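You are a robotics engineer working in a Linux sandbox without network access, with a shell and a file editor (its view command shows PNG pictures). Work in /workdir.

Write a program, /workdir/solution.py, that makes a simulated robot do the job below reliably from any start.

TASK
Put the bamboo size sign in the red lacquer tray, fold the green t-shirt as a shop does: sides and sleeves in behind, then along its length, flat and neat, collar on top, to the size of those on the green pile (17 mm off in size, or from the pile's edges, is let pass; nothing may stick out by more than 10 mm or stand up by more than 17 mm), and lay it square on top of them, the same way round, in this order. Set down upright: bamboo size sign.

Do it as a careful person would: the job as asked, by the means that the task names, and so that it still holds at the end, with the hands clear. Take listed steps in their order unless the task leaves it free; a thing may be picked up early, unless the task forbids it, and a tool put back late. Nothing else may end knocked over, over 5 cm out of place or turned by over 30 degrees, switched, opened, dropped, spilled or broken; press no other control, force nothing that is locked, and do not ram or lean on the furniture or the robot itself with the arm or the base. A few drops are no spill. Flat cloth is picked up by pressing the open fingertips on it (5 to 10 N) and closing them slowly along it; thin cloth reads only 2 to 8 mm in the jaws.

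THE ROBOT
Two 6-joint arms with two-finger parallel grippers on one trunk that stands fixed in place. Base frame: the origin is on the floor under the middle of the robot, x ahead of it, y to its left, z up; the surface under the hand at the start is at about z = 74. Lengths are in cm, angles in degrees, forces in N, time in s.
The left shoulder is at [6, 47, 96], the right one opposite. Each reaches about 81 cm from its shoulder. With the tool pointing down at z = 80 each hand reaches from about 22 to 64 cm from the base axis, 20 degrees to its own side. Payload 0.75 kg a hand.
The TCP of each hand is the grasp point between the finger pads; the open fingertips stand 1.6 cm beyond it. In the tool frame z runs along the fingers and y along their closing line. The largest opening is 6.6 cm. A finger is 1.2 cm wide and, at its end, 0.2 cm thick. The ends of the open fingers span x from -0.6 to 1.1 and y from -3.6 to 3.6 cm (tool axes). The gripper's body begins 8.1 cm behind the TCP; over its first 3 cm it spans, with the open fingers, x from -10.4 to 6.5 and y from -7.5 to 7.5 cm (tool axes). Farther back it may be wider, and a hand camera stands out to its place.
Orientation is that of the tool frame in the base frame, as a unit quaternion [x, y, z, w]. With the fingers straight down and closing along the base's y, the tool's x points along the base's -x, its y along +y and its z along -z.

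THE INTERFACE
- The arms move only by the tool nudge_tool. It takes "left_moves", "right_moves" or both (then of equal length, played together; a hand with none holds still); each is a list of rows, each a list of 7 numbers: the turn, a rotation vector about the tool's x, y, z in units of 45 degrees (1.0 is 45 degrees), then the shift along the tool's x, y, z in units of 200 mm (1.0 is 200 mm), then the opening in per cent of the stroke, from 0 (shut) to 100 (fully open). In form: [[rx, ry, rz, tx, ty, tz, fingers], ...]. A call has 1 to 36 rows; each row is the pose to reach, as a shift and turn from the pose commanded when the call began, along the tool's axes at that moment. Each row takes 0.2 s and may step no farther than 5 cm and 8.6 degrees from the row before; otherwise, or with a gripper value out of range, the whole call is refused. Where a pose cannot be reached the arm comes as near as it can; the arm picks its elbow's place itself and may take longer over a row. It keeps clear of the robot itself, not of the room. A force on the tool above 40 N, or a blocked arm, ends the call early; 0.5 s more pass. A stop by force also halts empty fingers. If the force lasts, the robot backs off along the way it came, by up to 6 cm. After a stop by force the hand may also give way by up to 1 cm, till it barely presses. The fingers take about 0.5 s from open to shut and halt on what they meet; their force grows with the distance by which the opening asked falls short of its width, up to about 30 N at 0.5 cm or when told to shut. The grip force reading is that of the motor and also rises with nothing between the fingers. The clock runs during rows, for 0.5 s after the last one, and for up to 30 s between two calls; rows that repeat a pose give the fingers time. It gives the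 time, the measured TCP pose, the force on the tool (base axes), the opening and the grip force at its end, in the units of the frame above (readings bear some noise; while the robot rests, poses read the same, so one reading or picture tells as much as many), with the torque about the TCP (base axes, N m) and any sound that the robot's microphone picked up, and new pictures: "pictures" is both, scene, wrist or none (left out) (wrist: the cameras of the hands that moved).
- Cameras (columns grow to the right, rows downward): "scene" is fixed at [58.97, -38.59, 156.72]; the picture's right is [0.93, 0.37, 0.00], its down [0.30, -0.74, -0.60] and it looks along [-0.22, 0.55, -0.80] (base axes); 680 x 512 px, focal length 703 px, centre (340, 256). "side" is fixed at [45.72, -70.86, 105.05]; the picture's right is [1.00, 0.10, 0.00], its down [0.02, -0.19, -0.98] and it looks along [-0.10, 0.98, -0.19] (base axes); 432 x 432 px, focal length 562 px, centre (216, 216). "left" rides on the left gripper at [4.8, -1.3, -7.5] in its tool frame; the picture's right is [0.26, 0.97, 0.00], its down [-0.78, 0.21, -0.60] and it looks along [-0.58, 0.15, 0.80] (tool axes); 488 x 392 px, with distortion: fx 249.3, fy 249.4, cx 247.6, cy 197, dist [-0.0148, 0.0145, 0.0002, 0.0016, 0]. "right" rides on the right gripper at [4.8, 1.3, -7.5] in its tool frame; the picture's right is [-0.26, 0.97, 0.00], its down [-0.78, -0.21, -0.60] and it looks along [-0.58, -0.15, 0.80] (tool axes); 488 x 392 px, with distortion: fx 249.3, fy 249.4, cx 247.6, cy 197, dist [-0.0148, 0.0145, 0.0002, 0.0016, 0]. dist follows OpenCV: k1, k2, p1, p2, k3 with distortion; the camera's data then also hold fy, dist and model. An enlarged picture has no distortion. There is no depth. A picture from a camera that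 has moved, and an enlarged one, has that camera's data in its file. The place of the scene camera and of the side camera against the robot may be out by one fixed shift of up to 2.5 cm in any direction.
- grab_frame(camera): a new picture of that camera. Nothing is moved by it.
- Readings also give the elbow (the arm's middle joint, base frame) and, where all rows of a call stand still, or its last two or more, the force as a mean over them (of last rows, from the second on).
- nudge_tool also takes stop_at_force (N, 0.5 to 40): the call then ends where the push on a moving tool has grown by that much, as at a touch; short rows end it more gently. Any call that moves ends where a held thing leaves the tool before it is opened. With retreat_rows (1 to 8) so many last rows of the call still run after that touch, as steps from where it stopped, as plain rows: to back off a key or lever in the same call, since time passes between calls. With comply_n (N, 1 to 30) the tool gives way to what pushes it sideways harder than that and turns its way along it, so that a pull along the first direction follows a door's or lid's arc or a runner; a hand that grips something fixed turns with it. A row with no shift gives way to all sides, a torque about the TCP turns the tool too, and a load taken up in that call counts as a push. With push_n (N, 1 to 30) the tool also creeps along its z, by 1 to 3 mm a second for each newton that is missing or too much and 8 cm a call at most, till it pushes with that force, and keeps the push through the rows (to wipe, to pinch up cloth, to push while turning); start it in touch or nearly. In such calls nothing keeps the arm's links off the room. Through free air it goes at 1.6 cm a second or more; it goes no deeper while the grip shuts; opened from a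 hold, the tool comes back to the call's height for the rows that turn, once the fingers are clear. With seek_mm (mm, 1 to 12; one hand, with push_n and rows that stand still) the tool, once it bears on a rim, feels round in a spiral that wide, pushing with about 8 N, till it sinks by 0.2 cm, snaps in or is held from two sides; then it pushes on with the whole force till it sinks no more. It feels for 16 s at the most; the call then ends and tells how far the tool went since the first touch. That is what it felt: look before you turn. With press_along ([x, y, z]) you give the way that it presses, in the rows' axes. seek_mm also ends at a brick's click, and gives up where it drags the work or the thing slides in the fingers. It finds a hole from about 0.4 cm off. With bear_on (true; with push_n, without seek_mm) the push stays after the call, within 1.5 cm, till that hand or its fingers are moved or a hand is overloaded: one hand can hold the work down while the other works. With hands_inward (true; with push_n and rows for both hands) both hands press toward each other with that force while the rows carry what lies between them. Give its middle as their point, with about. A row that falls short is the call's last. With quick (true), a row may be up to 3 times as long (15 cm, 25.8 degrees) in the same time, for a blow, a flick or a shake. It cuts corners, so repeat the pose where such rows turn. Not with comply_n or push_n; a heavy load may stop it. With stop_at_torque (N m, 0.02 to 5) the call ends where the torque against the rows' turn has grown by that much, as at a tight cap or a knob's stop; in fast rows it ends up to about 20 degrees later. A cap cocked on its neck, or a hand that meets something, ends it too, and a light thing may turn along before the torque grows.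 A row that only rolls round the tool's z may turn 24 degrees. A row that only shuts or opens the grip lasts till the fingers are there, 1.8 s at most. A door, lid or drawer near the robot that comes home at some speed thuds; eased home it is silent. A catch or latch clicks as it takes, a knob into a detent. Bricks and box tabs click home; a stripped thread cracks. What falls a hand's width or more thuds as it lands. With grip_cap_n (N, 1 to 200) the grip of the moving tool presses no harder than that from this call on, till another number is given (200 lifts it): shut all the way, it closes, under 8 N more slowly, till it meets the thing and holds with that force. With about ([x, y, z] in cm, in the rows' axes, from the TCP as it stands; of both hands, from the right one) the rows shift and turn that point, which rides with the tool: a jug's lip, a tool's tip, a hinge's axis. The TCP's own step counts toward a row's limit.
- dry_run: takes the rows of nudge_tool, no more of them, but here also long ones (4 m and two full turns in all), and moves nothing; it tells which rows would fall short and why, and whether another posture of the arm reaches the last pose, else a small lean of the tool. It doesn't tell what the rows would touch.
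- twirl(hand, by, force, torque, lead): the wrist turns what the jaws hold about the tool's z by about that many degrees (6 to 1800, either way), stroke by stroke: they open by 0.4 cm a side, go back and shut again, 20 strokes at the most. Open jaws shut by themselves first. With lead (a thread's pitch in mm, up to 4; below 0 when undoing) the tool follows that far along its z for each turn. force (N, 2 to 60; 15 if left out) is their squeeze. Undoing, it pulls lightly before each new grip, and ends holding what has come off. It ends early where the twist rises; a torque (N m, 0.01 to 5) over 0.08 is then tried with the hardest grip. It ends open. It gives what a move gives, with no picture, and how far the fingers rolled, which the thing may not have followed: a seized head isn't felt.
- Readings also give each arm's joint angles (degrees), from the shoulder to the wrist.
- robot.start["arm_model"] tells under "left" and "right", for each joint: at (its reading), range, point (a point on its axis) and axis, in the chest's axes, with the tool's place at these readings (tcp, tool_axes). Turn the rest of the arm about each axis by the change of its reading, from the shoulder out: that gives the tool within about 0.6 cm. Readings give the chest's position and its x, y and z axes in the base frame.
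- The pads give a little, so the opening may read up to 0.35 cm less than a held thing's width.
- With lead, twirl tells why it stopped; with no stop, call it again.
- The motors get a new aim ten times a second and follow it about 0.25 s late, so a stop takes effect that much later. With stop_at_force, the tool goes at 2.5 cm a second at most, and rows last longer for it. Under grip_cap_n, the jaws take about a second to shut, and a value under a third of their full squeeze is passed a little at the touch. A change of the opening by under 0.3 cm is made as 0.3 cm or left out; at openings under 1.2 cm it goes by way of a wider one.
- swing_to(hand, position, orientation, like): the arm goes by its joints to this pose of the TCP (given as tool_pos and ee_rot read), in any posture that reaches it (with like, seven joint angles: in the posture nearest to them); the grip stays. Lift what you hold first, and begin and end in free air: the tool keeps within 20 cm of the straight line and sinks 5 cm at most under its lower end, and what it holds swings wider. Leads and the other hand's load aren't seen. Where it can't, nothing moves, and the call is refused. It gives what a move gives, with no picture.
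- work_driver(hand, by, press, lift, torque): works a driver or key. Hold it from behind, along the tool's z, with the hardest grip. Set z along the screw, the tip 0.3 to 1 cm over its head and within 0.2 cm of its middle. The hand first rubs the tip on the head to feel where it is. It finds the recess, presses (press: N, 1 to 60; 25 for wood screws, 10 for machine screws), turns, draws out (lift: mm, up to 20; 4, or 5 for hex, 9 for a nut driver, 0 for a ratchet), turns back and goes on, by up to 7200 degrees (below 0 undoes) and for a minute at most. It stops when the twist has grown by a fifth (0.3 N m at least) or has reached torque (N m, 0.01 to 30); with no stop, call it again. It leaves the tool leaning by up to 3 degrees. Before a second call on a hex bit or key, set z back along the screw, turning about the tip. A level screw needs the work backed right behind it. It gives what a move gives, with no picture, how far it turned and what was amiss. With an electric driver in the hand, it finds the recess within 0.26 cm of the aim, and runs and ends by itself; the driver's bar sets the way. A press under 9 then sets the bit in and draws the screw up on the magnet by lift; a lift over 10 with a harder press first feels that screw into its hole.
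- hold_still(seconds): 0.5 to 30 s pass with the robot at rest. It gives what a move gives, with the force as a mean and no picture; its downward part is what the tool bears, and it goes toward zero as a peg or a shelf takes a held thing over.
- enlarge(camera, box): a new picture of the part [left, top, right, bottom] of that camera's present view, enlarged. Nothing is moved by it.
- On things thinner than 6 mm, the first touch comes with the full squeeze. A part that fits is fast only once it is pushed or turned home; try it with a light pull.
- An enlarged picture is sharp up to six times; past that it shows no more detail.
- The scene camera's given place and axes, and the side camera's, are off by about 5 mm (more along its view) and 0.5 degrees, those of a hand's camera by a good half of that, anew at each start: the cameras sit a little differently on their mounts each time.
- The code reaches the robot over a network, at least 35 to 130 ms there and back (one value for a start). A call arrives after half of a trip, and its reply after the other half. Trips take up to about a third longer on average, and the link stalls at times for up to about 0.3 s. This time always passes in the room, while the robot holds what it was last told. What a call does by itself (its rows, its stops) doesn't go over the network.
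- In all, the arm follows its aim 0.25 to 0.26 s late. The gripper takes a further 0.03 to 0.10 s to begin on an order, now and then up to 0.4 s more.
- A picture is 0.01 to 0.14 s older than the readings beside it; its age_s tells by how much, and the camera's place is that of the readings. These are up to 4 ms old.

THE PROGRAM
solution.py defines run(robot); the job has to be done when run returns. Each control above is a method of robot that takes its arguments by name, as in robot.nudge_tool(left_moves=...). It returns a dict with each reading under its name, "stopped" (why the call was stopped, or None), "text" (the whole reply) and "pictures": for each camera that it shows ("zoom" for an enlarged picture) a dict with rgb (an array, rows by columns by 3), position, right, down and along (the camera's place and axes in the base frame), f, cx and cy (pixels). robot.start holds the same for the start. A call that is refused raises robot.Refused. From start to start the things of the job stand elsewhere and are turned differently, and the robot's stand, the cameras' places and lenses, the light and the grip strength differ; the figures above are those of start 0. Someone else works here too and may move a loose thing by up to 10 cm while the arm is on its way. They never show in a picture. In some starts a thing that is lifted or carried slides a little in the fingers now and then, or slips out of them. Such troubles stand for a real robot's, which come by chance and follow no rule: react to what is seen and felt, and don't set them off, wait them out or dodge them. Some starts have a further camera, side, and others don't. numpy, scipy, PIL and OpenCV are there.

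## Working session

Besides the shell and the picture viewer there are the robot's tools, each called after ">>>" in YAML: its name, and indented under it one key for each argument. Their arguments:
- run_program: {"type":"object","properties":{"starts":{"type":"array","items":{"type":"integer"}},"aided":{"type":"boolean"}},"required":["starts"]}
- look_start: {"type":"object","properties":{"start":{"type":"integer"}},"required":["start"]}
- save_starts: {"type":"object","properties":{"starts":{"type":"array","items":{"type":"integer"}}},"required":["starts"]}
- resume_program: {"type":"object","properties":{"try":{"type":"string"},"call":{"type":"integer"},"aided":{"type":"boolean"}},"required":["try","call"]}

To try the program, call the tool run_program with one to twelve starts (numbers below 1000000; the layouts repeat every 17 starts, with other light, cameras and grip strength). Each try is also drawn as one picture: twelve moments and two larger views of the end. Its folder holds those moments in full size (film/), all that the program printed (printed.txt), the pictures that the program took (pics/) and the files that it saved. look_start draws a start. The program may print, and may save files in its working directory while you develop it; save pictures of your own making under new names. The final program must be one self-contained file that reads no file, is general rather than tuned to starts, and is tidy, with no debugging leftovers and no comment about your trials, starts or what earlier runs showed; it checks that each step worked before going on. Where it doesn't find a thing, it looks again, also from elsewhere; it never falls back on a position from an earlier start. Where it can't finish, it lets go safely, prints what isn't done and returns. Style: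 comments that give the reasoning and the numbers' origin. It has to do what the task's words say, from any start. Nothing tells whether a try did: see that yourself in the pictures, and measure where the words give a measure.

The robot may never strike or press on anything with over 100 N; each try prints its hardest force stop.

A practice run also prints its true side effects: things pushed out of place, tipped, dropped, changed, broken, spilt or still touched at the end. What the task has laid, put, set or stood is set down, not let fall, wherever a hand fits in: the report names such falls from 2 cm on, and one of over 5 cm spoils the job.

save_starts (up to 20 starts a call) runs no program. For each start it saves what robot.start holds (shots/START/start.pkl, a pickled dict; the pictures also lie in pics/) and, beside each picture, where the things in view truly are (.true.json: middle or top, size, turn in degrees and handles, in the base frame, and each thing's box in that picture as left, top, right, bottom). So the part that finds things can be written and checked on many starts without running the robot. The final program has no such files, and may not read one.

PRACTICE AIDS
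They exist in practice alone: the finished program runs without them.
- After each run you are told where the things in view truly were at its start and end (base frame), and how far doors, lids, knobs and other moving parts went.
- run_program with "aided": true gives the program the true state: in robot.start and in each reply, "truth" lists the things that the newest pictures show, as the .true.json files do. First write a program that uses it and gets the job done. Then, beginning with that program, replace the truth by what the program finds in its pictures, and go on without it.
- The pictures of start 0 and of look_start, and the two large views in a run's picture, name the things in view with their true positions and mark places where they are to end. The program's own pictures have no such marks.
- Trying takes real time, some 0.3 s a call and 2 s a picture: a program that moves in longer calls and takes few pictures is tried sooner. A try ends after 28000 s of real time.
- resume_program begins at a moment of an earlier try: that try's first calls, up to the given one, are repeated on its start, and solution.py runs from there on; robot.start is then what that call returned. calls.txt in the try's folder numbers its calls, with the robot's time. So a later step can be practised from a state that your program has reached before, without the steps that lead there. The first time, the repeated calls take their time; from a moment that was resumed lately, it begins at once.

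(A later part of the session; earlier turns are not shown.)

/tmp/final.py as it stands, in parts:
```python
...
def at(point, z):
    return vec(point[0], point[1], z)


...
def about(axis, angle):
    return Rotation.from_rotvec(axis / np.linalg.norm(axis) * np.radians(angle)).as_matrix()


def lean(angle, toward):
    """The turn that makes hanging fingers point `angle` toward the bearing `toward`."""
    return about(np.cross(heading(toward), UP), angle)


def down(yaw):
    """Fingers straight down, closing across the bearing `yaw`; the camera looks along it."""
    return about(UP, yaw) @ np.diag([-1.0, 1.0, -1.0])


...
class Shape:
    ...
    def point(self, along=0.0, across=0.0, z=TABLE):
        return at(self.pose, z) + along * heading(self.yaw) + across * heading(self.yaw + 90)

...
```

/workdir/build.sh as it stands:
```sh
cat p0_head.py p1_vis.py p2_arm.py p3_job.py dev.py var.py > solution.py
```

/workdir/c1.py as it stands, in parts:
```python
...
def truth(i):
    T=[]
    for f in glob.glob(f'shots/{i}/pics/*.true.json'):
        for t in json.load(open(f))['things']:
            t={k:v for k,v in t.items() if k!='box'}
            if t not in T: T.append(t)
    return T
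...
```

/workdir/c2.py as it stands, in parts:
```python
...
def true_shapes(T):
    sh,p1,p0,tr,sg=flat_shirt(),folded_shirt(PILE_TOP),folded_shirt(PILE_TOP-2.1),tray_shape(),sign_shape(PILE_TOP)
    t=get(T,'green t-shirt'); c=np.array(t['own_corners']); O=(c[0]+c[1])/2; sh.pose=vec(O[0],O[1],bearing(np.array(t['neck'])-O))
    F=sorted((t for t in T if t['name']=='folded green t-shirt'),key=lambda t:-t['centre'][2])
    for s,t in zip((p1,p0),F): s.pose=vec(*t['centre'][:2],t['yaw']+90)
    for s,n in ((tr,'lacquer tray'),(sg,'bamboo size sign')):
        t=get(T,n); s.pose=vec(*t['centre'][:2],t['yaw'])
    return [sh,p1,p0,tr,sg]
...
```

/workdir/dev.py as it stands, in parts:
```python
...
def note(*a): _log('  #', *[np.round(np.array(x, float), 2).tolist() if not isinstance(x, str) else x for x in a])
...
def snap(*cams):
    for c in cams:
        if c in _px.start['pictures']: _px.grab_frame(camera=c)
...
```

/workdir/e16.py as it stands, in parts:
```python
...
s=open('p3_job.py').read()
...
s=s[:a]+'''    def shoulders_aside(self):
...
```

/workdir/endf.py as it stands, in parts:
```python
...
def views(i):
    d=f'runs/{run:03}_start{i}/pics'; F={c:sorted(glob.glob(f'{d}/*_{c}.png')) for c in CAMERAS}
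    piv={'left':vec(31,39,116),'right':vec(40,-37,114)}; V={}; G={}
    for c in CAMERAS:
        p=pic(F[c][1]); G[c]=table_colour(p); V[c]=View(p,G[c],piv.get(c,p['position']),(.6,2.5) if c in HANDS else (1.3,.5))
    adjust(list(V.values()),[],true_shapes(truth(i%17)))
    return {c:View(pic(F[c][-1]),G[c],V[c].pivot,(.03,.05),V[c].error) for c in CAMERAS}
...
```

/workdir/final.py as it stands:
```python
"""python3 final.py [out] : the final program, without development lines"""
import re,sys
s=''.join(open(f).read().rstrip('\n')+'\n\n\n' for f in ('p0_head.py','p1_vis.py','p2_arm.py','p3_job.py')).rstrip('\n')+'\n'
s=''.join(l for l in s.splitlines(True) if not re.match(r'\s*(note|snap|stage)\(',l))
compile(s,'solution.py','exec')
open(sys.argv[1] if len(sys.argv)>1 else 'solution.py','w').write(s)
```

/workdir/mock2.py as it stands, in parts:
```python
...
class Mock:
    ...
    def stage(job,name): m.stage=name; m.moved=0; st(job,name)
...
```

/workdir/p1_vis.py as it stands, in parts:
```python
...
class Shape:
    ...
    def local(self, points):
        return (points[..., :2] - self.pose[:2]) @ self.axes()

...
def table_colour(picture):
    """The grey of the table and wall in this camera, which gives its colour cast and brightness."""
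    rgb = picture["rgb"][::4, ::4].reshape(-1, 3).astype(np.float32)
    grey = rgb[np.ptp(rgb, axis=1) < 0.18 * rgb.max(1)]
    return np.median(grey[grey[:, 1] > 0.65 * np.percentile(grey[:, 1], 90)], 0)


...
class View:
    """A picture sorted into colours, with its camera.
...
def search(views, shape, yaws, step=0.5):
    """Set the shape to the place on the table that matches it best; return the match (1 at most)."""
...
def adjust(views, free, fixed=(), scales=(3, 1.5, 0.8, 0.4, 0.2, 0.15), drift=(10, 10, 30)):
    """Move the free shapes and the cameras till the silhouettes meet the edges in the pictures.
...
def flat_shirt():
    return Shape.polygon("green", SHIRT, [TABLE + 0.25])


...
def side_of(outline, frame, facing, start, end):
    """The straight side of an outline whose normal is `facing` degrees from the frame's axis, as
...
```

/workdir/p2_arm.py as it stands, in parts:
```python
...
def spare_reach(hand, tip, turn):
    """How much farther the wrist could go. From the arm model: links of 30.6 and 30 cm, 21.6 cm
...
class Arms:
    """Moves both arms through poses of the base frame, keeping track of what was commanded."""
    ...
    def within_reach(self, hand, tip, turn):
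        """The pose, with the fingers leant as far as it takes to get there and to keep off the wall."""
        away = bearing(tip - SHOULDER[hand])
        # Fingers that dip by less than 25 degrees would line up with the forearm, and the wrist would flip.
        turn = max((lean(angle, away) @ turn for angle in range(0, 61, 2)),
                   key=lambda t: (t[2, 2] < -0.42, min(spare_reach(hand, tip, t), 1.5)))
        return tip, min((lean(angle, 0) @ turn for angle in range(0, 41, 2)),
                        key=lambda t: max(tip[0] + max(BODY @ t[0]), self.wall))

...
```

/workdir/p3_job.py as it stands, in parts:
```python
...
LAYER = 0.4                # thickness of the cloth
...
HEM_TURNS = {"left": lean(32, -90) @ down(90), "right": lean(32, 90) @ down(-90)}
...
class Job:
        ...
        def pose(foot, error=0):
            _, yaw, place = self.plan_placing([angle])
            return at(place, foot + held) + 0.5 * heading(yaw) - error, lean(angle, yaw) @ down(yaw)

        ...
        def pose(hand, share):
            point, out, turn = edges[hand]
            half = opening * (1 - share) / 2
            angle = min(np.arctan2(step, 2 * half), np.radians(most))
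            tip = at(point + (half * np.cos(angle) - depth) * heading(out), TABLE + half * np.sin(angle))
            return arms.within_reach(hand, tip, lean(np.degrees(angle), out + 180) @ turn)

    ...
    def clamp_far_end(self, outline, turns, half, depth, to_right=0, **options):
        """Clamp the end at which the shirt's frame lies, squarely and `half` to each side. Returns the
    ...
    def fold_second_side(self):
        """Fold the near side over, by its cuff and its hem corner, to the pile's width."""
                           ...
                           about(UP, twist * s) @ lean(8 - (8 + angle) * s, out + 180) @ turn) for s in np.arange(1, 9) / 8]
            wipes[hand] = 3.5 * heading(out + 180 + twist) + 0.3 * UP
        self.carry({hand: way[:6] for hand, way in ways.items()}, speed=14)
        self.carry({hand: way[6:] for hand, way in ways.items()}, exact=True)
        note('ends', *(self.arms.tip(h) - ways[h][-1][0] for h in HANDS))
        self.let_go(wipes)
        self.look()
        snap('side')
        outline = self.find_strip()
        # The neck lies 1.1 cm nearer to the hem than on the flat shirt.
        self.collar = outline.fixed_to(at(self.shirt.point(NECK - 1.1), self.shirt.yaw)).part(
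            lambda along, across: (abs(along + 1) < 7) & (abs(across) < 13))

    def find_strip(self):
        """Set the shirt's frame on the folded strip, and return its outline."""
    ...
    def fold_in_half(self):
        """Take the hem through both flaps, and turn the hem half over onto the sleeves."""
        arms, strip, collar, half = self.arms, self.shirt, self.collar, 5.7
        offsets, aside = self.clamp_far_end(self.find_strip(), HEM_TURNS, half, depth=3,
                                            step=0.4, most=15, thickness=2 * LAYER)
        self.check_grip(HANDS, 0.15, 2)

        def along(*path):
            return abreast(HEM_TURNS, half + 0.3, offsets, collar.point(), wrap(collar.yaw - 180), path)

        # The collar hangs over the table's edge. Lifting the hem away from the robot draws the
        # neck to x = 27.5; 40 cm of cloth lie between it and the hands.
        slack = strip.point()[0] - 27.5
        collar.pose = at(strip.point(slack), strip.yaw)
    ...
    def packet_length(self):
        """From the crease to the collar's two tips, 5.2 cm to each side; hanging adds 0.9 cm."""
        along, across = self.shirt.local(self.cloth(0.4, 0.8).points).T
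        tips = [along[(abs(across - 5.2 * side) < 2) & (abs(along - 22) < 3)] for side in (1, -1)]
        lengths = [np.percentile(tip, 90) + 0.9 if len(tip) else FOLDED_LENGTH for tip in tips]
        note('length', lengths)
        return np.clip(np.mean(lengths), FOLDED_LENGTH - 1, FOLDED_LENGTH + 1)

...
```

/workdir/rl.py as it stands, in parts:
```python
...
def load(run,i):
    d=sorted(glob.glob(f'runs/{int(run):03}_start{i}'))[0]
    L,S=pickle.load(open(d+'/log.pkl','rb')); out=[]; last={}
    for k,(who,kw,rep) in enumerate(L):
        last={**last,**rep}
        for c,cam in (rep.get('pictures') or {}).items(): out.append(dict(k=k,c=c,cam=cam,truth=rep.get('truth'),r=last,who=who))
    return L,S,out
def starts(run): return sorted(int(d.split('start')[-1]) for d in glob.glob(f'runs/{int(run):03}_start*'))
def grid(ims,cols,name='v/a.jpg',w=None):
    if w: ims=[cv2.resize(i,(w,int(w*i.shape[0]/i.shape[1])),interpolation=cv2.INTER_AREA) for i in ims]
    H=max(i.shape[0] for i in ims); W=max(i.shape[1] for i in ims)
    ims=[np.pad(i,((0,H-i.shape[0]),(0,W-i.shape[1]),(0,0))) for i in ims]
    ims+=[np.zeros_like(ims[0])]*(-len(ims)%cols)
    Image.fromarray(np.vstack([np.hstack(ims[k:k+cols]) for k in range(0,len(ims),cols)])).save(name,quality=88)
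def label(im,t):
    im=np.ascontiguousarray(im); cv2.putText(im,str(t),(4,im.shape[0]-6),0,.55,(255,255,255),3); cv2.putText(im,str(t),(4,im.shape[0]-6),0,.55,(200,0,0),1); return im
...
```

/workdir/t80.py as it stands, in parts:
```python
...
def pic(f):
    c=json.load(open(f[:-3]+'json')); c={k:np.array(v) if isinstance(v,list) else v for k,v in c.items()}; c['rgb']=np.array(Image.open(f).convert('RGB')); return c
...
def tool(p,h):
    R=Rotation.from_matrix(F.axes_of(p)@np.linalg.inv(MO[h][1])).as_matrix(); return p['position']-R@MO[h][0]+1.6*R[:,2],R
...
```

```bash
cd /workdir; sed -n '/^def cloth_outline/,$p' p1_vis.py; cat > t81.py <<'EOF'
exec(open('t80.py').read().split('def one')[0])
def one(ri):
    run,i=ri
    d=f'runs/{run:03}_start{i}/pics'; fs=sorted(glob.glob(d+'/*.png')); fs=[f for f in fs if '/000_' not in f]
    nm=[f.split('_')[-1][:-4] for f in fs]
    V={};G={}
    for k,c in enumerate(('left','right','scene')):
        p=pic(fs[k]); G[c]=F.table_colour(p); V[c]=F.View(p,G[c],tool(p,c)[0] if c!='scene' else p['position'],(.6,2.5) if c!='scene' else (1.3,.5))
    F.adjust(list(V.values()),[],true_shapes(truth(i%17)))
    for k,f in enumerate(fs):
        if nm[k]!='right': continue
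        c=json.load(open(f[:-3]+'json')); c={a:np.array(v) if isinstance(v,list) else v for a,v in c.items()}; t,R=tool(c,'right')
        if t[0]>50 and t[2]<79 and t[1]>-14:
            J=F.Job.__new__(F.Job); J.views={}
            for j,h in ((k-4,'left'),(k-3,'right')):
                p=pic(fs[j]); J.views[h]=F.View(p,G[h],tool(p,h)[0],(.05,.1),V[h].error)
            J.pile=[s for s in true_shapes(truth(i%17)) if s.colour=='green' and s.levels[-1]>75]; J.shirt=F.flat_shirt()
            o=J.find_strip(); s=J.shirt
            l,r=F.side_of(o,s,90,0.5,6.5),F.side_of(o,s,-90,0.5,6.5); hem=F.side_of(o,s,180,-7,7)
            im=np.full((260,520,3),255,np.uint8)
            for a,b in s.local(o.points): cv2.circle(im,(int(40+a*10),int(130-b*10)),1,(0,120,0),-1)
            cv2.line(im,(0,130),(520,130),(255,0,0)); 
            for b in (5.7,-5.7): cv2.line(im,(18,int(130-b*10)),(70,int(130-b*10)),(0,0,255),3)
            return f"{run} {i} pose {s.pose.round(1)} l {l.round(1)} r {r.round(1)} off {(l-r).mean()/2:.2f} hem {hem.round(1)}",label(im,i)
    return f'{run} {i} none',None
with Pool(6) as p: R=p.map(one,[(r,i) for r in (31,28,27) for i in starts(r)])
print('\n'.join(r[0] for r in R)); grid([r[1] for r in R[:12]],3)
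EOF
timeout 300 python3 t81.py
```

```text
def cloth_outline(views, pile, low, high):
    """The edge of the cloth as it lies, without the pile. A camera sees an edge that faces it
    at the height `low`, and one that faces away at `high`."""
    points, normals = [], []
    for view in views:
        edge, outside = view.trace("green")
        origin, axes = view.camera()
        clear = np.ones(len(edge), bool)
        for shirt in pile:
            miss, _, _, beside = shirt.graze(origin, edge @ axes.T)
            clear &= (miss > 0) & (np.hypot(miss, beside) > 1.5)
        edge, outside = edge[clear], outside[clear]
        foot = view.on_plane(edge, low)
        normal = view.on_plane(outside, low) - foot
        # Perspective keeps tangents, not normals, so the normal is found from the tangent.
        along = edge + np.cross(UP, outside - edge)
        tangent = view.on_plane(along, low) - foot
        normal -= tangent * ((normal * tangent).sum(1) / (tangent ** 2).sum(1).clip(1e-12))[:, None]
        normal /= np.linalg.norm(normal, axis=1, keepdims=True).clip(1e-9)
        facing = ((origin[:2] - foot) * normal).sum(1) > 0
        points.append(np.where(facing[:, None], foot, view.on_plane(edge, high)))
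        normals.append(normal)
    expect(sum(map(len, points)) >= 50, "the t-shirt is not in sight", Missed)
    return Shape("green", np.vstack(points), np.vstack(normals), [low, high])


def lay_along(shape, outline, reach=8, swing=28):
    """Move the shape, by up to `reach` cm and `swing` degrees, to where it best follows the outline."""
    tree = cKDTree(np.hstack([outline.points, 2 * outline.normals]))
    shifts = np.mgrid[-reach:reach + 1, -reach:reach + 1].reshape(2, -1).T
    middle = shape.points.mean(0)
    places, first = shape.point(*middle)[:2] + shifts, shape.yaw
    best = np.inf, None
    for twist in range(-swing, swing + 1, 4):
        shape.pose[2] = first + twist
        points = places[:, None] + (shape.points[::7] - middle) @ shape.axes().T
        normals = np.broadcast_to(2 * shape.normals[::7] @ shape.axes().T, points.shape)
        misses = tree.query(np.concatenate([points, normals], -1), distance_upper_bound=1.5)[0].clip(0, 1.5)
        # Of equal fits, the nearest is taken.
        costs = misses.mean(1) + 0.005 * np.hypot(*shifts.T) + 0.001 * abs(twist)
        if costs.min() < best[0]:
            best = costs.min(), vec(*(places[costs.argmin()] - shape.axes() @ middle), shape.yaw)
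    shape.pose = best[1]


def side_of(outline, frame, facing, start, end):
    """The straight side of an outline whose normal is `facing` degrees from the frame's axis, as
    its distance from the frame's origin at both ends of the stretch from `start` to `end`.

    The stretch is counted along the frame's axis for a long side, and across it for an end."""
    out = heading(frame.yaw + facing)[:2]
    position = frame.local(outline.points)[:, 0 if facing % 180 else 1]
    use = (outline.normals @ out > 0.75) & (position > start) & (position < end)
    expect(use.sum() >= 5, "an edge of the t-shirt is not where it should be")
    share = (position[use] - start) / (end - start) - 0.5
    distance = (outline.points[use] - frame.pose[:2]) @ out
    level, rise = np.median(distance), 0.0
    for scale in (1.5, 1, 0.6, 0.4, 0.4):
        weight = 1 / (1 + ((distance - level - rise * share) / scale) ** 2)
        basis = np.column_stack([np.ones_like(share), share])
        level, rise = np.linalg.solve(basis.T @ (basis * weight[:, None]) + np.diag([0, 0.05]),
                                      basis.T @ (weight * distance))
    return vec(level - rise / 2, level + rise / 2)


31 1228 pose [ 55.2  -2.1 179.7] l [6. 7.] r [11.4  9.2] off -1.90 hem [-1.4  1.5]
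31 1237 pose [ 54.2  -1.8 182.9] l [7.7 7.9] r [8.1 7.9] off -0.13 hem [ 0.3 -0.3]
31 1326 pose [ 55.1  -1.6 181.2] l [7.8 7.7] r [8.3 8.2] off -0.24 hem [ 0.1 -0.1]
31 1327 pose [ 54.5  -2.  181.9] l [7.5 7.6] r [8.  7.9] off -0.18 hem [ 0.1 -0.1]
31 1330 pose [ 54.7  -1.8 177.9] l [7.4 7.8] r [7.9 8. ] off -0.17 hem [ 0.2 -0.2]
31 1332 pose [ 55.2  -2.  180.9] l [7.5 7.8] r [8. 8.] off -0.17 hem [-0.4  0.4]
31 1333 pose [ 5.420e+01 -1.000e-01  1.843e+02] l [7.6 7.9] r [8.1 8.4] off -0.25 hem [ 0.4 -0.4]
31 1335 pose [ 54.5  -0.5 183.3] l [7.6 7.9] r [8.3 8.2] off -0.26 hem [-0.6  0.6]
31 1337 pose [ 55.1  -1.5 182.9] l [7.8 7.9] r [8.1 8.1] off -0.14 hem [ 0.3 -0.3]
31 1338 pose [ 54.4  -1.1 184.7] l [8. 8.] r [8.2 8.2] off -0.09 hem [ 0.3 -0.3]
31 1339 pose [ 54.4  -2.5 182.3] l [7.7 8. ] r [8.2 8.2] off -0.17 hem [ 0.4 -0.4]
31 1341 pose [ 56.1  -2.3 180.9] l [8.2 8.2] r [8.5 8.4] off -0.12 hem [-0.1  0.1]
28 1224 pose [ 55.   -2.  181.6] l [7.8 7.7] r [7.9 7.9] off -0.10 hem [ 0.4 -0.4]
28 1226 pose [ 55.9  -1.9 180.1] l [7.7 7.8] r [8.1 8. ] off -0.14 hem [-0.2  0.2]
28 1227 pose [ 54.3  -2.9 178.1] l [6.9 7.9] r [8.2 8.1] off -0.38 hem [-0.2  0.2]
28 1228 none
28 1229 pose [ 54.9  -2.5 178.4] l [7.7 8.1] r [8.5 8.3] off -0.24 hem [-0.  0.]
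28 1231 pose [ 55.4  -2.  179.4] l [8.  7.9] r [8.3 8.1] off -0.15 hem [ 0.2 -0.2]
28 1232 pose [ 54.7  -1.3 184.5] l [7.7 8.1] r [8.1 8.2] off -0.14 hem [-0.5  0.4]
28 1234 pose [ 55.4  -0.5 185.6] l [7.9 8.1] r [8.1 8.1] off -0.05 hem [ 0.1 -0.1]
28 1236 pose [ 54.3  -1.3 181.6] l [7.7 8. ] r [8.1 8.2] off -0.15 hem [ 0.3 -0.3]
28 1237 pose [ 54.4  -1.4 184.5] l [7.8 7.8] r [8. 8.] off -0.11 hem [ 0.2 -0.2]
28 1238 pose [ 54.7  -1.1 182.4] l [7.9 8.2] r [8.3 8.3] off -0.11 hem [-0.2  0.2]
28 1240 pose [ 54.   -1.2 180.2] l [7.4 7.6] r [7.5 7.6] off -0.03 hem [ 0.9 -0.9]
27 1021 pose [ 54.5  -1.3 183.6] l [7.6 7.9] r [8.1 8.1] off -0.16 hem [ 0.2 -0.2]
27 1025 pose [ 54.7  -1.8 180.6] l [7.6 7.7] r [8.1 8.1] off -0.22 hem [ 0.2 -0.2]
27 1031 pose [ 54.9  -1.3 182.4] l [7.2 7.8] r [7.9 7.8] off -0.18 hem [ 0.3 -0.3]
27 1034 pose [ 55.6  -1.8 182.8] l [7.9 7.8] r [7.8 8.1] off -0.07 hem [-0.4  0.4]
27 1035 pose [ 55.3  -1.3 181.2] l [7.6 8. ] r [8.2 8.3] off -0.23 hem [ 0.2 -0.2]
27 1122 pose [ 54.4  -1.8 180.2] l [7.7 7.9] r [8.3 8.2] off -0.23 hem [ 0.2 -0.2]
27 1125 pose [ 54.1  -2.6 179. ] l [7.5 8. ] r [8.2 8.1] off -0.20 hem [ 0.2 -0.2]
27 1128 pose [ 55.4  -2.5 181.1] l [7.1 7.8] r [8.  8.2] off -0.33 hem [-0.1  0.1]
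27 1129 pose [ 54.7  -2.2 180. ] l [7.9 8. ] r [8.2 8.5] off -0.21 hem [ 0.2 -0.2]
27 1130 pose [ 54.4  -1.7 181.9] l [7.9 7.8] r [8.2 8. ] off -0.11 hem [ 0. -0.]
27 1131 pose [ 54.4  -1.3 182.3] l [7.4 7.8] r [8.1 8.1] off -0.25 hem [ 0.2 -0.3]
27 1134 pose [ 54.3  -1.6 182.5] l [7.9 7.9] r [8.1 7.9] off -0.06 hem [ 0.2 -0.2]
```

View /workdir/v/a.jpg

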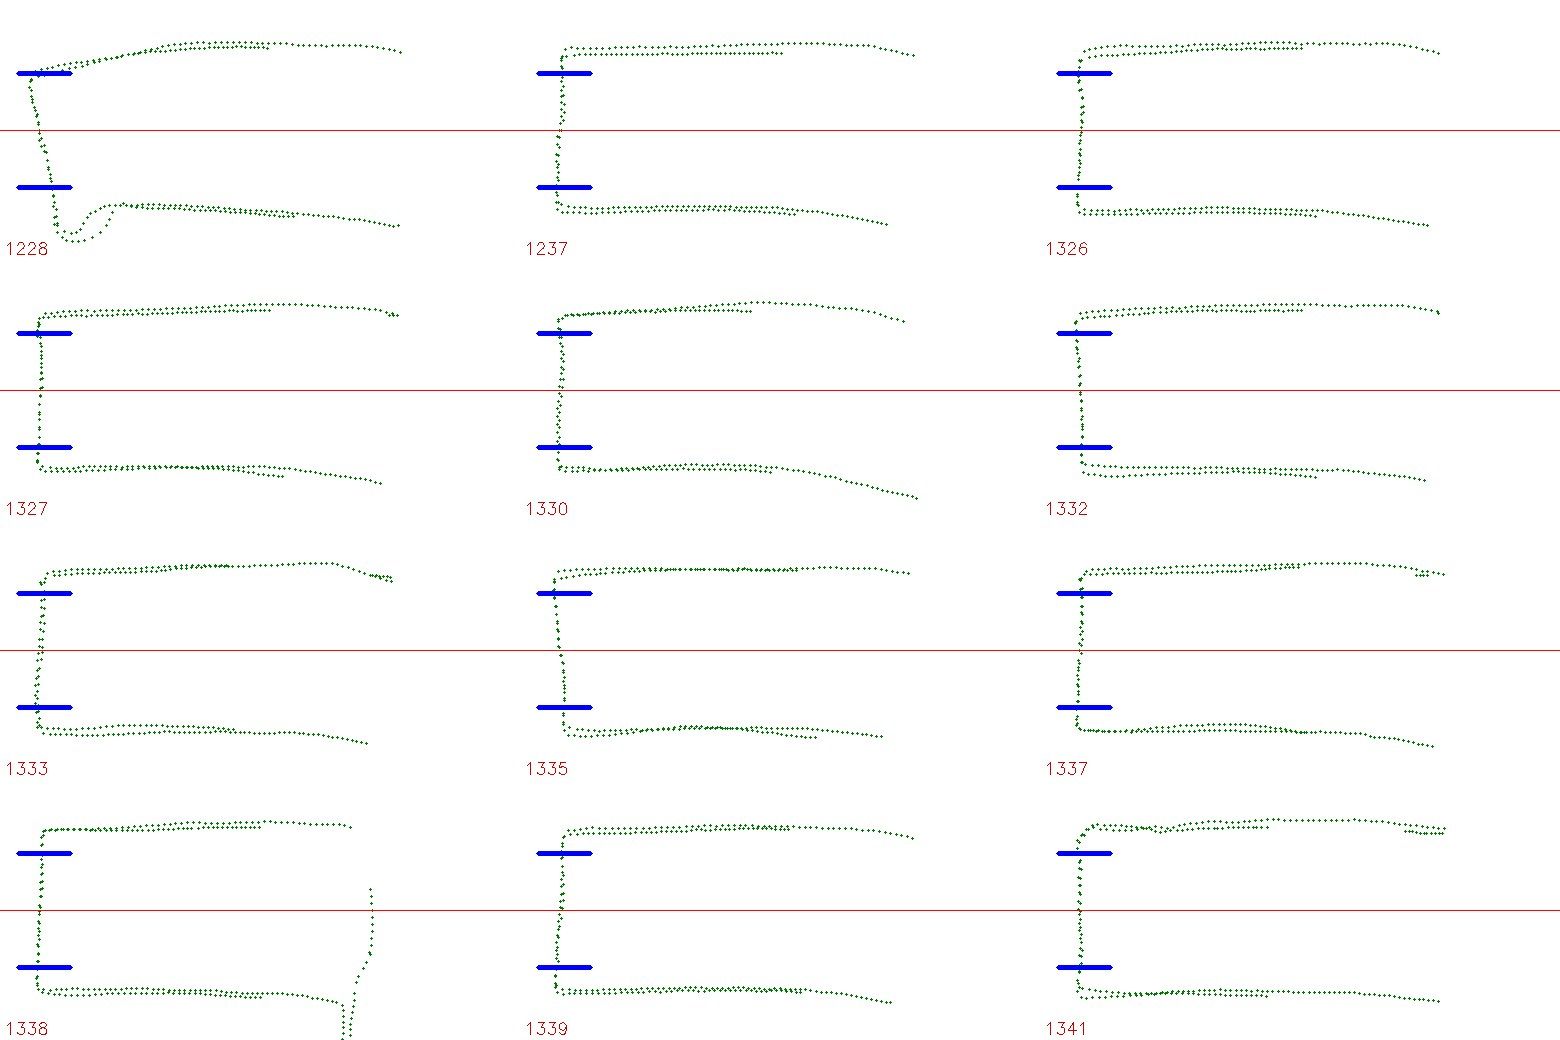

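```bash
cd /workdir; sed -n '/== fold_first_side/,/== fold_in_half/p' runs/024_start922/log.txt | cut -c1-330; cat > t82.py <<'EOF'
import glob,re
for f in sorted(glob.glob('runs/02[0-6]_start*/log.txt')):
    t=open(f).read()
    m=re.search(r'== fold_second_side.*?== turn_strip',t,re.S)
    if not m: continue
    L=[l for l in m.group(0).split('\n') if 'carry' in l]
    i=int(f.split('start')[1].split('/')[0])
    print(f[5:8],i%17,i,L[-1].split('|',1)[1][:150])
EOF
python3 t82.py | sort -k2n
```

```text
== fold_first_side (after call 33) cpu=1.3
  # part [42.64, -31.84, 83.8] 1.0
  # part [44.69, -30.73, 86.21] 1.0
[34] pinch.hover.travel t=38.8 | l [37.3, 8.2, 83.9] F=[-5, 6, 0] w=3.62 g=0 | r [36.4, -26.6, 84.4] F=[0, 0, 2] w=3.62 g=0
[35] fold_first_side.pinch.hover t=40.2 | l [37.8, 7.6, 77.2] F=[0, 0, 2] w=3.62 g=0 | r [36.3, -26.5, 77.3] F=[1, 0, 2] w=3.62 g=0
  # hand error left [0.6, 0.55, 0.24, 1.06, -0.11, 0.24] [0.23] 323.0
  # hand error right [-0.07, -0.11, 0.03, -0.41, -0.29, -1.48] [0.0] 257.0
[38] pinch.press.shift t=43.5 | l [36.6, 7.5, 74.2] F=[0, 0, 9] w=3.62 g=0 | r [36.4, -26.4, 74.3] F=[0, -1, 7] w=3.54 g=0
[39] fold_first_side.pinch.shut t=51.0 | l [36.7, 7.4, 74.2] F=[1, 1, 11] w=0.59 g=4 | r [36.6, -26.3, 74.2] F=[0, -1, 10] w=0.62 g=4
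[40] fold_first_side.pinch.shut t=51.8 | l [36.7, 7.4, 74.2] F=[0, 2, 10] w=0.59 g=4 | r [36.6, -26.3, 74.2] F=[0, -1, 11] w=0.62 g=5
[41] fold_first_side.pinch.shift t=53.5 | l [36.0, 8.0, 74.9] F=[6, -7, -4] w=0.35 g=24 | r [36.0, -26.6, 75.6] F=[3, 2, -5] w=0.35 g=24
[42] fold_first_side.carry.reach t=56.8 | l [23.7, 10.1, 111.9] F=[0, -3, -3] w=0.35 g=24 | r [23.0, -25.8, 112.5] F=[1, 2, -4] w=0.35 g=25
[43] fold_first_side.carry.reach t=62.0 | l [61.1, 9.9, 76.0] F=[0, -2, 2] w=0.35 g=24 | r [59.7, -25.3, 75.6] F=[-7, -1, 3] w=0.35 g=24
[44] attempt.fold_first_side t=63.8 | l [61.4, 10.4, 75.8] F=[-4, 3, 2] w=2.43 g=0 | r [59.8, -25.3, 75.5] F=[1, 1, 0] w=2.46 g=0
[46] attempt.fold_first_side.reach t=65.6 | l [63.5, 11.1, 80.8] F=[0, 0, -3] w=2.43 g=0 | r [62.4, -26.1, 81.9] F=[7, 2, -3] w=2.46 g=0
[47] fold_first_side.look.travel t=67.9 | l [31.3, 38.7, 115.2] F=[0, -1, -3] w=6.59 g=0 | r [39.7, -37.3, 113.1] F=[0, 0, -3] w=6.59 g=0
== fold_second_side (after call 50) cpu=1.9
  # part [55.86, -29.72, 90.26] 1.0
  # part [55.76, -29.49, 90.32] 1.0
  # far [7.46, 8.47]
[51] clamp.hover.travel t=70.3 | l [31.0, 2.3, 84.0] F=[-3, 7, 0] w=4.62 g=0 | r [39.1, -27.4, 84.5] F=[1, 0, 2] w=4.62 g=0
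[52] fold_second_side.clamp.hover t=71.7 | l [31.3, 1.9, 77.0] F=[0, 0, 2] w=4.62 g=0 | r [39.4, -27.2, 77.4] F=[1, 0, 3] w=4.62 g=0
  # hand error left [0.98, 0.57, -0.02, 2.01, 0.03, 0.5] [0.0] 314.0
  # hand error right [0.0, -0.06, -0.04, -0.36, 0.05, -1.41] [0.0] 309.0
[55] clamp.press.shift t=74.4 | l [30.0, 2.1, 74.4] F=[0, 0, 6] w=4.59 g=0 | r [39.2, -27.3, 74.4] F=[-3, -3, 11] w=4.67 g=0
[56] fold_second_side.clamp.shut t=76.2 | l [31.8, 2.8, 74.1] F=[-4, 5, 5] w=0.24 g=21 | r [41.5, -27.1, 74.2] F=[-4, -1, 6] w=0.22 g=24
[57] fold_second_side.clamp.shut t=77.1 | l [31.9, 2.8, 74.1] F=[-4, 6, 6] w=0.24 g=21 | r [41.5, -27.1, 74.2] F=[-5, -1, 6] w=0.22 g=24
[60] fold_second_side.carry.reach t=80.4 | l [55.6, 3.2, 81.6] F=[-11, 9, 0] w=0.24 g=21 | r [52.0, -26.8, 78.0] F=[-12, -3, 2] w=0.22 g=23
  # lag [-0.05, 0.39, 0.26] [0.36, -0.29, -0.07]
[61] fold_second_side.carry.reach t=81.9 | l [60.2, 3.0, 79.7] F=[-29, 20, 9] w=0.24 g=21 | r [54.4, -26.6, 76.0] F=[1, 0, 2] w=0.22 g=24
  # ends [0.46, -0.83, 3.27] [0.23, 0.52, 0.33]
[62] attempt.fold_second_side.let_go t=84.3 | l [60.1, 3.0, 78.8] F=[11, -8, -2] w=2.43 g=0 | r [54.4, -26.6, 76.0] F=[1, 0, 2] w=2.43 g=0
   TEXT ['left hand out of reach, approached as far as the arm can: row 1 (row 1: the arm is stretched; short by 0.0 cm and 3.0 degrees)']
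[64] fold_second_side.let_go.shift t=85.6 | l [63.2, 1.7, 76.4] F=[10, -6, -1] w=2.4 g=0 | r [57.2, -26.6, 75.0] F=[12, 5, -2] w=2.4 g=0
[65] fold_second_side.let_go.shift t=86.9 | l [63.3, 2.3, 81.6] F=[1, -1, -4] w=2.43 g=0 | r [57.8, -26.5, 81.1] F=[1, 0, -3] w=2.43 g=0
[66] fold_second_side.look.travel t=89.5 | l [30.3, 39.8, 112.5] F=[1, -2, -4] w=6.59 g=0 | r [40.0, -37.6, 113.4] F=[0, 0, -4] w=6.56 g=0
[67] fold_second_side.look.settle t=90.5 | l [31.0, 39.1, 115.5] F=[-4, 2, -4] w=6.59 g=0
  # find t-shirt with its sides folded in 0.86 [56.09, -29.82, 85.0]
  # strip [54.97, -29.28, 84.41] [15.56, 17.11]
== turn_strip (after call 71) cpu=2.5
  # find t-shirt with its sides folded in 0.86 [56.09, -29.82, 85.0]
  # strip [54.97, -29.28, 84.41] [15.56, 17.11]
[72] slide.hover.travel t=93.2 | l [54.7, -1.5, 82.9] F=[-7, 8, 1] w=0.0 g=18 | r [57.6, -27.0, 83.7] F=[-9, -4, 0] w=0.0 g=19
[73] turn_strip.slide.hover t=94.6 | l [54.9, -1.7, 76.3] F=[-2, 1, 2] w=0.0 g=18 | r [58.0, -26.8, 77.2] F=[0, 0, 2] w=0.0 g=19
  # hand error left [0.78, -0.15, -0.1, 0.48, 0.04, 0.67] [0.0] 108.0
  # hand error right [0.04, -0.28, 0.09, -0.37, -0.29, -1.61] [0.0] 94.0
[76] slide.press.shift t=97.1 | l [55.3, -2.2, 75.3] F=[2, -2, 8] w=0.0 g=18 | r [58.1, -26.8, 74.3] F=[-4, -3, 6] w=0.0 g=19
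[77] turn_strip.slide.reach t=103.0 | l [26.3, -3.1, 74.5] F=[6, -7, 6] w=0.0 g=18 | r [52.1, 1.0, 74.4] F=[-6, -8, 6] w=0.0 g=19
[78] turn_strip.slide.shift t=104.0 | l [25.2, -2.4, 78.4] F=[1, 0, -4] w=0.0 g=18 | r [51.1, 0.9, 77.5] F=[1, 1, -4] w=0.0 g=19
[79] slide.look.travel t=106.6 | l [30.6, 38.9, 116.0] F=[-1, 0, -4] w=6.59 g=0 | r [39.9, -37.1, 112.8] F=[0, 0, -3] w=6.59 g=0
  # find t-shirt with its sides folded in 0.67 [58.9, -1.0, 180.0]
  # strip [54.5, -1.34, 178.04] [15.91, 16.65]
== fold_in_half (after call 82) cpu=2.9
021 0 612  l [58.3, 3.6, 76.6] F=[-9, 6, 3] w=0.16 g=33 | r [53.7, -26.8, 75.9] F=[-6, 0, 2] w=0.23 g=33
022 0 714  l [57.6, 3.7, 76.5] F=[1, -2, 3] w=0.17 g=32 | r [52.8, -26.6, 75.0] F=[14, 5, -3] w=0.21 g=21
023 0 816  l [57.7, 3.7, 76.9] F=[-2, 1, 3] w=0.26 g=14 | r [53.1, -26.6, 76.0] F=[-6, -2, 2] w=0.2 g=30
024 0 918  l [58.3, 3.6, 76.5] F=[2, -2, 2] w=0.2 g=19 | r [54.3, -27.1, 75.7] F=[-12, -3, 1] w=0.2 g=22
020 1 511  l [57.9, 4.0, 76.9] F=[-1, 0, 3] w=0.19 g=26 | r [53.8, -26.6, 75.1] F=[5, 1, 0] w=0.21 g=33
022 1 715  l [57.9, 2.7, 76.6] F=[2, -3, 2] w=0.22 g=29 | r [53.3, -27.7, 75.8] F=[-4, 0, 3] w=0.19 g=33
020 2 512  l [57.6, 2.9, 76.0] F=[-8, 5, 2] w=0.19 g=23 | r [54.3, -25.8, 75.7] F=[-10, -3, 2] w=0.21 g=23
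021 2 614  l [58.3, 3.2, 76.7] F=[0, -2, 2] w=0.35 g=4 | r [54.3, -25.2, 75.9] F=[1, 1, 2] w=0.19 g=28
023 2 818  l [58.8, 2.2, 78.3] F=[-24, 16, 7] w=0.18 g=33 | r [53.4, -26.5, 75.7] F=[3, 2, 1] w=0.21 g=33
024 2 920  l [59.0, 4.4, 76.2] F=[3, -3, 1] w=0.24 g=25 | r [54.5, -25.5, 75.8] F=[-9, -4, 2] w=0.22 g=20
020 3 513  l [56.5, 3.6, 76.5] F=[2, -2, 2] w=0.2 g=33 | r [53.9, -26.4, 75.8] F=[-9, -2, 1] w=0.22 g=32
023 3 717  l [56.7, 2.9, 76.4] F=[2, -2, 2] w=0.2 g=28 | r [51.9, -26.3, 75.4] F=[7, 3, -1] w=0.2 g=28
023 3 819  l [57.8, 2.8, 76.4] F=[-11, 8, 2] w=0.24 g=26 | r [52.1, -26.4, 75.0] F=[10, 4, -2] w=0.2 g=26
025 3 411  l [58.1, 3.5, 76.7] F=[-5, 3, 3] w=0.18 g=33 | r [55.0, -26.3, 76.0] F=[0, 0, 2] w=0.23 g=33
025 3 717  l [57.8, 3.2, 76.4] F=[-13, 8, 3] w=0.18 g=28 | r [54.7, -27.0, 76.0] F=[2, 1, 3] w=0.22 g=28
025 3 819  l [57.3, 2.6, 76.4] F=[2, -2, 2] w=0.24 g=27 | r [54.3, -27.1, 74.7] F=[13, 6, -3] w=0.24 g=26
020 4 514  l [57.0, 4.1, 76.4] F=[0, -1, 2] w=0.22 g=33 | r [53.7, -25.6, 75.8] F=[2, 1, 2] w=0.19 g=33
021 4 616  l [58.0, 3.7, 76.4] F=[6, -5, -1] w=0.16 g=30 | r [54.3, -25.4, 75.8] F=[-1, 0, 2] w=0.2 g=23
022 4 718  l [58.3, 3.7, 76.7] F=[-4, 2, 3] w=0.18 g=29 | r [53.9, -25.9, 75.6] F=[-4, -1, 1] w=0.21 g=33
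024 4 922  l [60.2, 3.0, 79.7] F=[-29, 20, 9] w=0.24 g=21 | r [54.4, -26.6, 76.0] F=[1, 0, 2] w=0.22 g=24
025 4 922  l [59.2, 4.4, 76.6] F=[-6, 4, 2] w=0.19 g=24 | r [55.4, -25.6, 75.9] F=[0, 0, 3] w=0.22 g=19
021 5 617  l [58.8, 2.7, 76.3] F=[-13, 9, 3] w=0.23 g=33 | r [54.2, -26.4, 75.9] F=[-8, -1, 2] w=0.2 g=33
023 5 821  l [58.3, 2.5, 76.2] F=[-13, 8, 3] w=0.24 g=21 | r [53.8, -27.5, 76.1] F=[-1, 0, 2] w=0.22 g=21
020 6 516  l [57.8, 3.6, 76.4] F=[2, -1, 2] w=0.23 g=21 | r [53.3, -25.5, 74.7] F=[13, 5, -3] w=0.23 g=21
022 6 720  l [58.0, 3.5, 77.0] F=[-4, 2, 2] w=0.18 g=17 | r [52.9, -25.3, 76.1] F=[2, 1, 3] w=0.2 g=25
023 6 720  l [57.7, 2.5, 75.7] F=[-8, 4, 3] w=0.18 g=17 | r [53.1, -26.4, 75.5] F=[4, 2, 0] w=0.18 g=29
024 6 720  l [59.5, 3.5, 76.0] F=[-12, 9, 2] w=0.22 g=16 | r [55.1, -26.2, 74.4] F=[13, 6, -3] w=0.22 g=30
020 7 517  l [57.7, 3.9, 76.8] F=[1, -1, 2] w=0.23 g=33 | r [53.9, -27.2, 76.2] F=[0, 0, 1] w=0.19 g=32
021 7 619  l [58.4, 3.7, 77.0] F=[1, -1, 2] w=0.17 g=25 | r [52.3, -26.2, 75.2] F=[8, 2, -1] w=0.2 g=33
023 7 823  l [57.4, 3.7, 76.3] F=[1, -2, 2] w=0.17 g=26 | r [52.8, -27.6, 76.0] F=[-4, -1, 2] w=0.18 g=28
024 7 925  l [58.5, 2.3, 76.5] F=[-12, 9, 2] w=0.2 g=25 | r [53.8, -27.8, 75.7] F=[-10, -3, 2] w=0.2 g=26
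025 7 211  l [57.6, 3.8, 77.1] F=[1, -1, 3] w=0.16 g=33 | r [53.4, -26.7, 75.9] F=[1, 0, 2] w=0.21 g=23
025 7 517  l [58.8, 3.8, 77.1] F=[-1, 0, 2] w=0.23 g=33 | r [54.2, -25.8, 76.0] F=[-1, 0, 4] w=0.19 g=33
025 7 619  l [58.7, 2.5, 75.9] F=[-7, 4, 3] w=0.14 g=32 | r [53.3, -26.9, 75.8] F=[-6, -1, 2] w=0.2 g=28
025 7 823  l [58.1, 3.5, 76.3] F=[-12, 7, 3] w=0.2 g=26 | r [53.2, -26.2, 75.9] F=[-10, -4, 2] w=0.18 g=28
025 7 925  l [58.0, 3.3, 76.7] F=[-12, 8, 2] w=0.23 g=25 | r [53.6, -26.8, 75.8] F=[-12, -3, 2] w=0.2 g=18
020 8 518  l [58.6, 3.3, 76.6] F=[-10, 6, 3] w=0.24 g=33 | r [53.6, -27.7, 76.0] F=[2, 2, 2] w=0.22 g=24
021 8 620  l [58.9, 3.3, 76.3] F=[-14, 8, 2] w=0.21 g=31 | r [54.2, -28.4, 76.1] F=[0, 0, 2] w=0.21 g=31
022 8 722  l [58.1, 3.2, 75.9] F=[-12, 8, 2] w=0.22 g=33 | r [52.8, -27.7, 75.9] F=[-3, 0, 2] w=0.19 g=33
023 8 722  l [58.5, 3.1, 76.2] F=[-9, 8, 3] w=0.24 g=33 | r [52.9, -28.0, 75.9] F=[3, 1, 2] w=0.19 g=33
024 8 722  l [58.6, 2.4, 76.3] F=[-13, 10, 2] w=0.24 g=30 | r [54.2, -28.0, 75.6] F=[3, 0, 2] w=0.22 g=33
024 8 926  l [58.2, 2.2, 75.9] F=[-13, 9, 2] w=0.23 g=30 | r [53.9, -27.9, 75.9] F=[0, 1, 3] w=0.21 g=24
025 8 722  l [59.4, 3.4, 76.0] F=[-8, 5, 2] w=0.22 g=33 | r [53.4, -26.5, 76.0] F=[-3, -2, 2] w=0.22 g=33
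025 8 926  l [58.0, 2.5, 76.0] F=[-12, 9, 2] w=0.23 g=28 | r [53.1, -28.0, 76.0] F=[-4, 0, 3] w=0.21 g=24
020 9 519  l [58.2, 3.2, 76.3] F=[-13, 9, 3] w=0.21 g=33 | r [53.1, -27.3, 75.3] F=[8, 2, 0] w=0.21 g=33
022 9 723  l [58.5, 4.6, 76.0] F=[-8, 4, 2] w=0.2 g=33 | r [54.9, -26.0, 75.9] F=[-5, -1, 2] w=0.2 g=26
020 10 520  l [58.0, 4.1, 76.6] F=[4, -2, 1] w=0.23 g=22 | r [54.4, -26.0, 75.9] F=[-2, -1, 2] w=0.21 g=22
021 10 622  l [58.2, 4.8, 76.4] F=[-10, 5, 2] w=0.18 g=33 | r [54.5, -25.9, 75.3] F=[11, 4, -1] w=0.23 g=17
023 10 724  l [58.2, 2.6, 76.5] F=[-1, 0, 2] w=0.2 g=34 | r [51.2, -27.3, 75.8] F=[-14, -4, 2] w=0.2 g=34
024 10 928  l [58.3, 3.9, 76.0] F=[-11, 8, 2] w=0.2 g=25 | r [54.8, -26.3, 76.1] F=[2, 2, 3] w=0.23 g=25
025 10 724  l [58.4, 3.9, 77.1] F=[1, -2, 2] w=0.22 g=33 | r [54.2, -25.9, 76.1] F=[0, 0, 1] w=0.21 g=33
020 11 521  l [58.1, 3.2, 76.5] F=[-2, 2, 3] w=0.18 g=33 | r [52.3, -27.4, 74.8] F=[6, 3, -2] w=0.22 g=22
023 11 827  l [58.7, 3.9, 76.5] F=[-12, 8, 3] w=0.17 g=33 | r [53.7, -27.1, 74.8] F=[12, 5, -4] w=0.21 g=29
020 12 522  l [58.0, 3.0, 76.9] F=[0, -1, 2] w=0.22 g=31 | r [53.2, -27.1, 75.4] F=[3, 2, 0] w=0.18 g=33
021 12 624  l [57.6, 2.8, 76.3] F=[-9, 6, 2] w=0.19 g=21 | r [53.0, -27.2, 75.9] F=[-1, -1, 2] w=0.22 g=24
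022 12 726  l [59.0, 3.8, 76.4] F=[-12, 8, 3] w=0.23 g=34 | r [54.1, -26.3, 75.8] F=[-1, 0, 1] w=0.21 g=17
024 12 930  l [58.5, 3.9, 76.4] F=[-6, 4, 2] w=0.19 g=30 | r [54.8, -26.5, 75.7] F=[-7, -1, 1] w=0.22 g=19
021 13 625  l [58.0, 3.2, 76.8] F=[-3, 1, 2] w=0.19 g=33 | r [53.2, -27.3, 76.0] F=[3, 1, 2] w=0.19 g=33
022 13 727  l [59.1, 4.2, 76.7] F=[-4, 2, 2] w=0.22 g=33 | r [53.9, -26.6, 75.6] F=[2, 1, 1] w=0.22 g=33
021 14 626  l [58.6, 3.7, 76.6] F=[-13, 8, 2] w=0.18 g=33 | r [54.0, -26.7, 75.4] F=[8, 2, -1] w=0.22 g=33
023 14 830  l [58.9, 2.5, 76.4] F=[3, -2, 1] w=0.15 g=30 | r [53.9, -27.2, 75.9] F=[0, 1, 1] w=0.18 g=28
024 14 932  l [58.5, 3.6, 75.7] F=[-12, 8, 4] w=0.18 g=33 | r [55.2, -26.4, 75.8] F=[-2, 1, 2] w=0.19 g=33
021 15 627  l [58.9, 3.3, 77.0] F=[0, -1, 1] w=0.2 g=32 | r [54.7, -25.9, 76.0] F=[1, 0, 2] w=0.22 g=32
022 15 729  l [58.1, 3.6, 76.4] F=[-12, 8, 4] w=0.18 g=26 | r [53.0, -25.9, 75.8] F=[-4, -1, 2] w=0.22 g=27
020 16 526  l [57.4, 2.9, 76.7] F=[2, -2, 2] w=0.2 g=33 | r [53.2, -26.4, 74.8] F=[13, 5, -4] w=0.2 g=26
021 16 628  l [58.3, 3.9, 77.4] F=[0, -2, 2] w=0.22 g=33 | r [54.0, -26.1, 75.9] F=[-5, -1, 2] w=0.19 g=33
022 16 730  l [58.7, 3.7, 77.1] F=[1, -2, 3] w=0.25 g=21 | r [53.7, -26.5, 75.1] F=[6, 3, -1] w=0.22 g=23
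023 16 832  l [58.6, 3.2, 76.3] F=[-13, 8, 3] w=0.22 g=26 | r [53.5, -26.6, 75.9] F=[-2, 0, 3] w=0.22 g=26
024 16 934  l [58.4, 4.1, 76.5] F=[-13, 8, 3] w=0.2 g=20 | r [54.3, -26.4, 75.9] F=[-8, -2, 2] w=0.24 g=13
```

```bash
cd /workdir; cp p2_arm.py old/p2_031.py; cp p3_job.py old/p3_031.py; python3 - <<'EOF'
s=open('p2_arm.py').read()
assert s.count('range(0, 61, 2)')==1
open('p2_arm.py','w').write(s.replace('range(0, 61, 2)','range(0, 73, 2)'))
s=open('p3_job.py').read()
old='''        offsets, aside = self.clamp_far_end(self.find_strip(), HEM_TURNS, half, depth=3,
                                            step=0.4, most=15, thickness=2 * LAYER)
'''
new='''        outline = self.find_strip()
        # Sliding may have bent the hem's end aside. The grips follow it, to stay 1.4 cm inside its sides.
        spare = [side_of(outline, strip, facing, 0.5, 6.5).min() - half - 1.4 for facing in (90, -90)]
        strip.pose = at(strip.point(0, min(spare[0], 0) - min(spare[1], 0)), strip.yaw)
        offsets, aside = self.clamp_far_end(outline, HEM_TURNS, half, depth=3, step=0.4, most=15, thickness=2 * LAYER)
'''
assert old in s
s=s.replace(old,new)
assert s.count('hanging adds 0.9 cm')==1 and s.count('np.percentile(tip, 90) + 0.9')==1
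s=s.replace('hanging adds 0.9 cm','hanging adds 0.7 cm').replace('np.percentile(tip, 90) + 0.9','np.percentile(tip, 90) + 0.7')
open('p3_job.py','w').write(s)
EOF
sh build.sh; timeout 500 python3 mock.py q 0 4 8 10 2>&1 | tail -30 | cut -c1-200; python3 final.py; diff solution.py old/final_031.py; python3 - <<'EOF'
import solution as F, numpy as np
A=F.Arms.__new__(F.Arms); A.wall=70.5
for tip in ((57.5,3.7,76.4),(58.3,3.5,76.4),(59,2.5,76.4),(60.2,3,76.4),(63.2,1.7,76.7)):
    tip=np.array(tip); turn=F.about(F.UP,-40)@F.lean(-35,380)@F.down(-70)
    t,R=A.within_reach('left',tip,turn); print(tip,R[:,2].round(2),round(F.spare_reach('left',t,R),2))
EOF
```

```text
0 sim time 185 {'move_sign l wall': 1.3, 'turn_strip l platform': 1.7, 'fold_in_half l table': 0.9, 'fold_in_half r table': 1.5, 'lay_on_pile hands': 1.3, 'lay_on_pile l pile': 1.0, 'lay_on_pile r tab
4 sim time 185 {'turn_strip l platform': 1.8, 'fold_in_half l table': 0.7, 'fold_in_half r table': 1.5, 'lay_on_pile hands': 1.3, 'lay_on_pile l pile': 1.0, 'lay_on_pile r table': 1.7}
8 sim time 186 {'turn_shirt l platform': 1.1, 'turn_shirt r platform': 1.3, 'turn_strip l platform': 1.7, 'fold_in_half l table': 0.9, 'fold_in_half r table': 1.5, 'fetch_pile l platform': 1.7, 'lay_o
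10 sim time 185 {'fold_in_half l table': 0.9, 'fold_in_half l pile': 0.5, 'fold_in_half r table': 1.5, 'lay_on_pile hands': 1.3, 'lay_on_pile l pile': 0.6, 'lay_on_pile r table': 1.7}
497c497
<         turn = max((lean(angle, away) @ turn for angle in range(0, 73, 2)),
---
>         turn = max((lean(angle, away) @ turn for angle in range(0, 61, 2)),
1095,1099c1095,1096
<         outline = self.find_strip()
<         # Sliding may have bent the hem's end aside. The grips follow it, to stay 1.4 cm inside its sides.
<         spare = [side_of(outline, strip, facing, 0.5, 6.5).min() - half - 1.4 for facing in (90, -90)]
<         strip.pose = at(strip.point(0, min(spare[0], 0) - min(spare[1], 0)), strip.yaw)
<         offsets, aside = self.clamp_far_end(outline, HEM_TURNS, half, depth=3, step=0.4, most=15, thickness=2 * LAYER)
---
>         offsets, aside = self.clamp_far_end(self.find_strip(), HEM_TURNS, half, depth=3,
>                                             step=0.4, most=15, thickness=2 * LAYER)
1139c1136
<         """From the crease to the collar's two tips, 5.2 cm to each side; hanging adds 0.7 cm."""
---
>         """From the crease to the collar's two tips, 5.2 cm to each side; hanging adds 0.9 cm."""
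1142c1139
<         lengths = [np.percentile(tip, 90) + 0.7 if len(tip) else FOLDED_LENGTH for tip in tips]
---
>         lengths = [np.percentile(tip, 90) + 0.9 if len(tip) else FOLDED_LENGTH for tip in tips]
[57.5  3.7 76.4] [ 0.21 -0.43 -0.88] 1.85
[58.3  3.5 76.4] [ 0.24 -0.45 -0.86] 1.69
[59.   2.5 76.4] [ 0.28 -0.49 -0.83] 1.64
[60.2  3.  76.4] [ 0.31 -0.5  -0.81] 1.55
[63.2  1.7 76.7] [ 0.37 -0.52 -0.77] -0.54
```

```bash
cd /workdir; cp solution.py old/final_032.py; grep -c "note(\|snap(\|stage(" solution.py
```

```text
0
```

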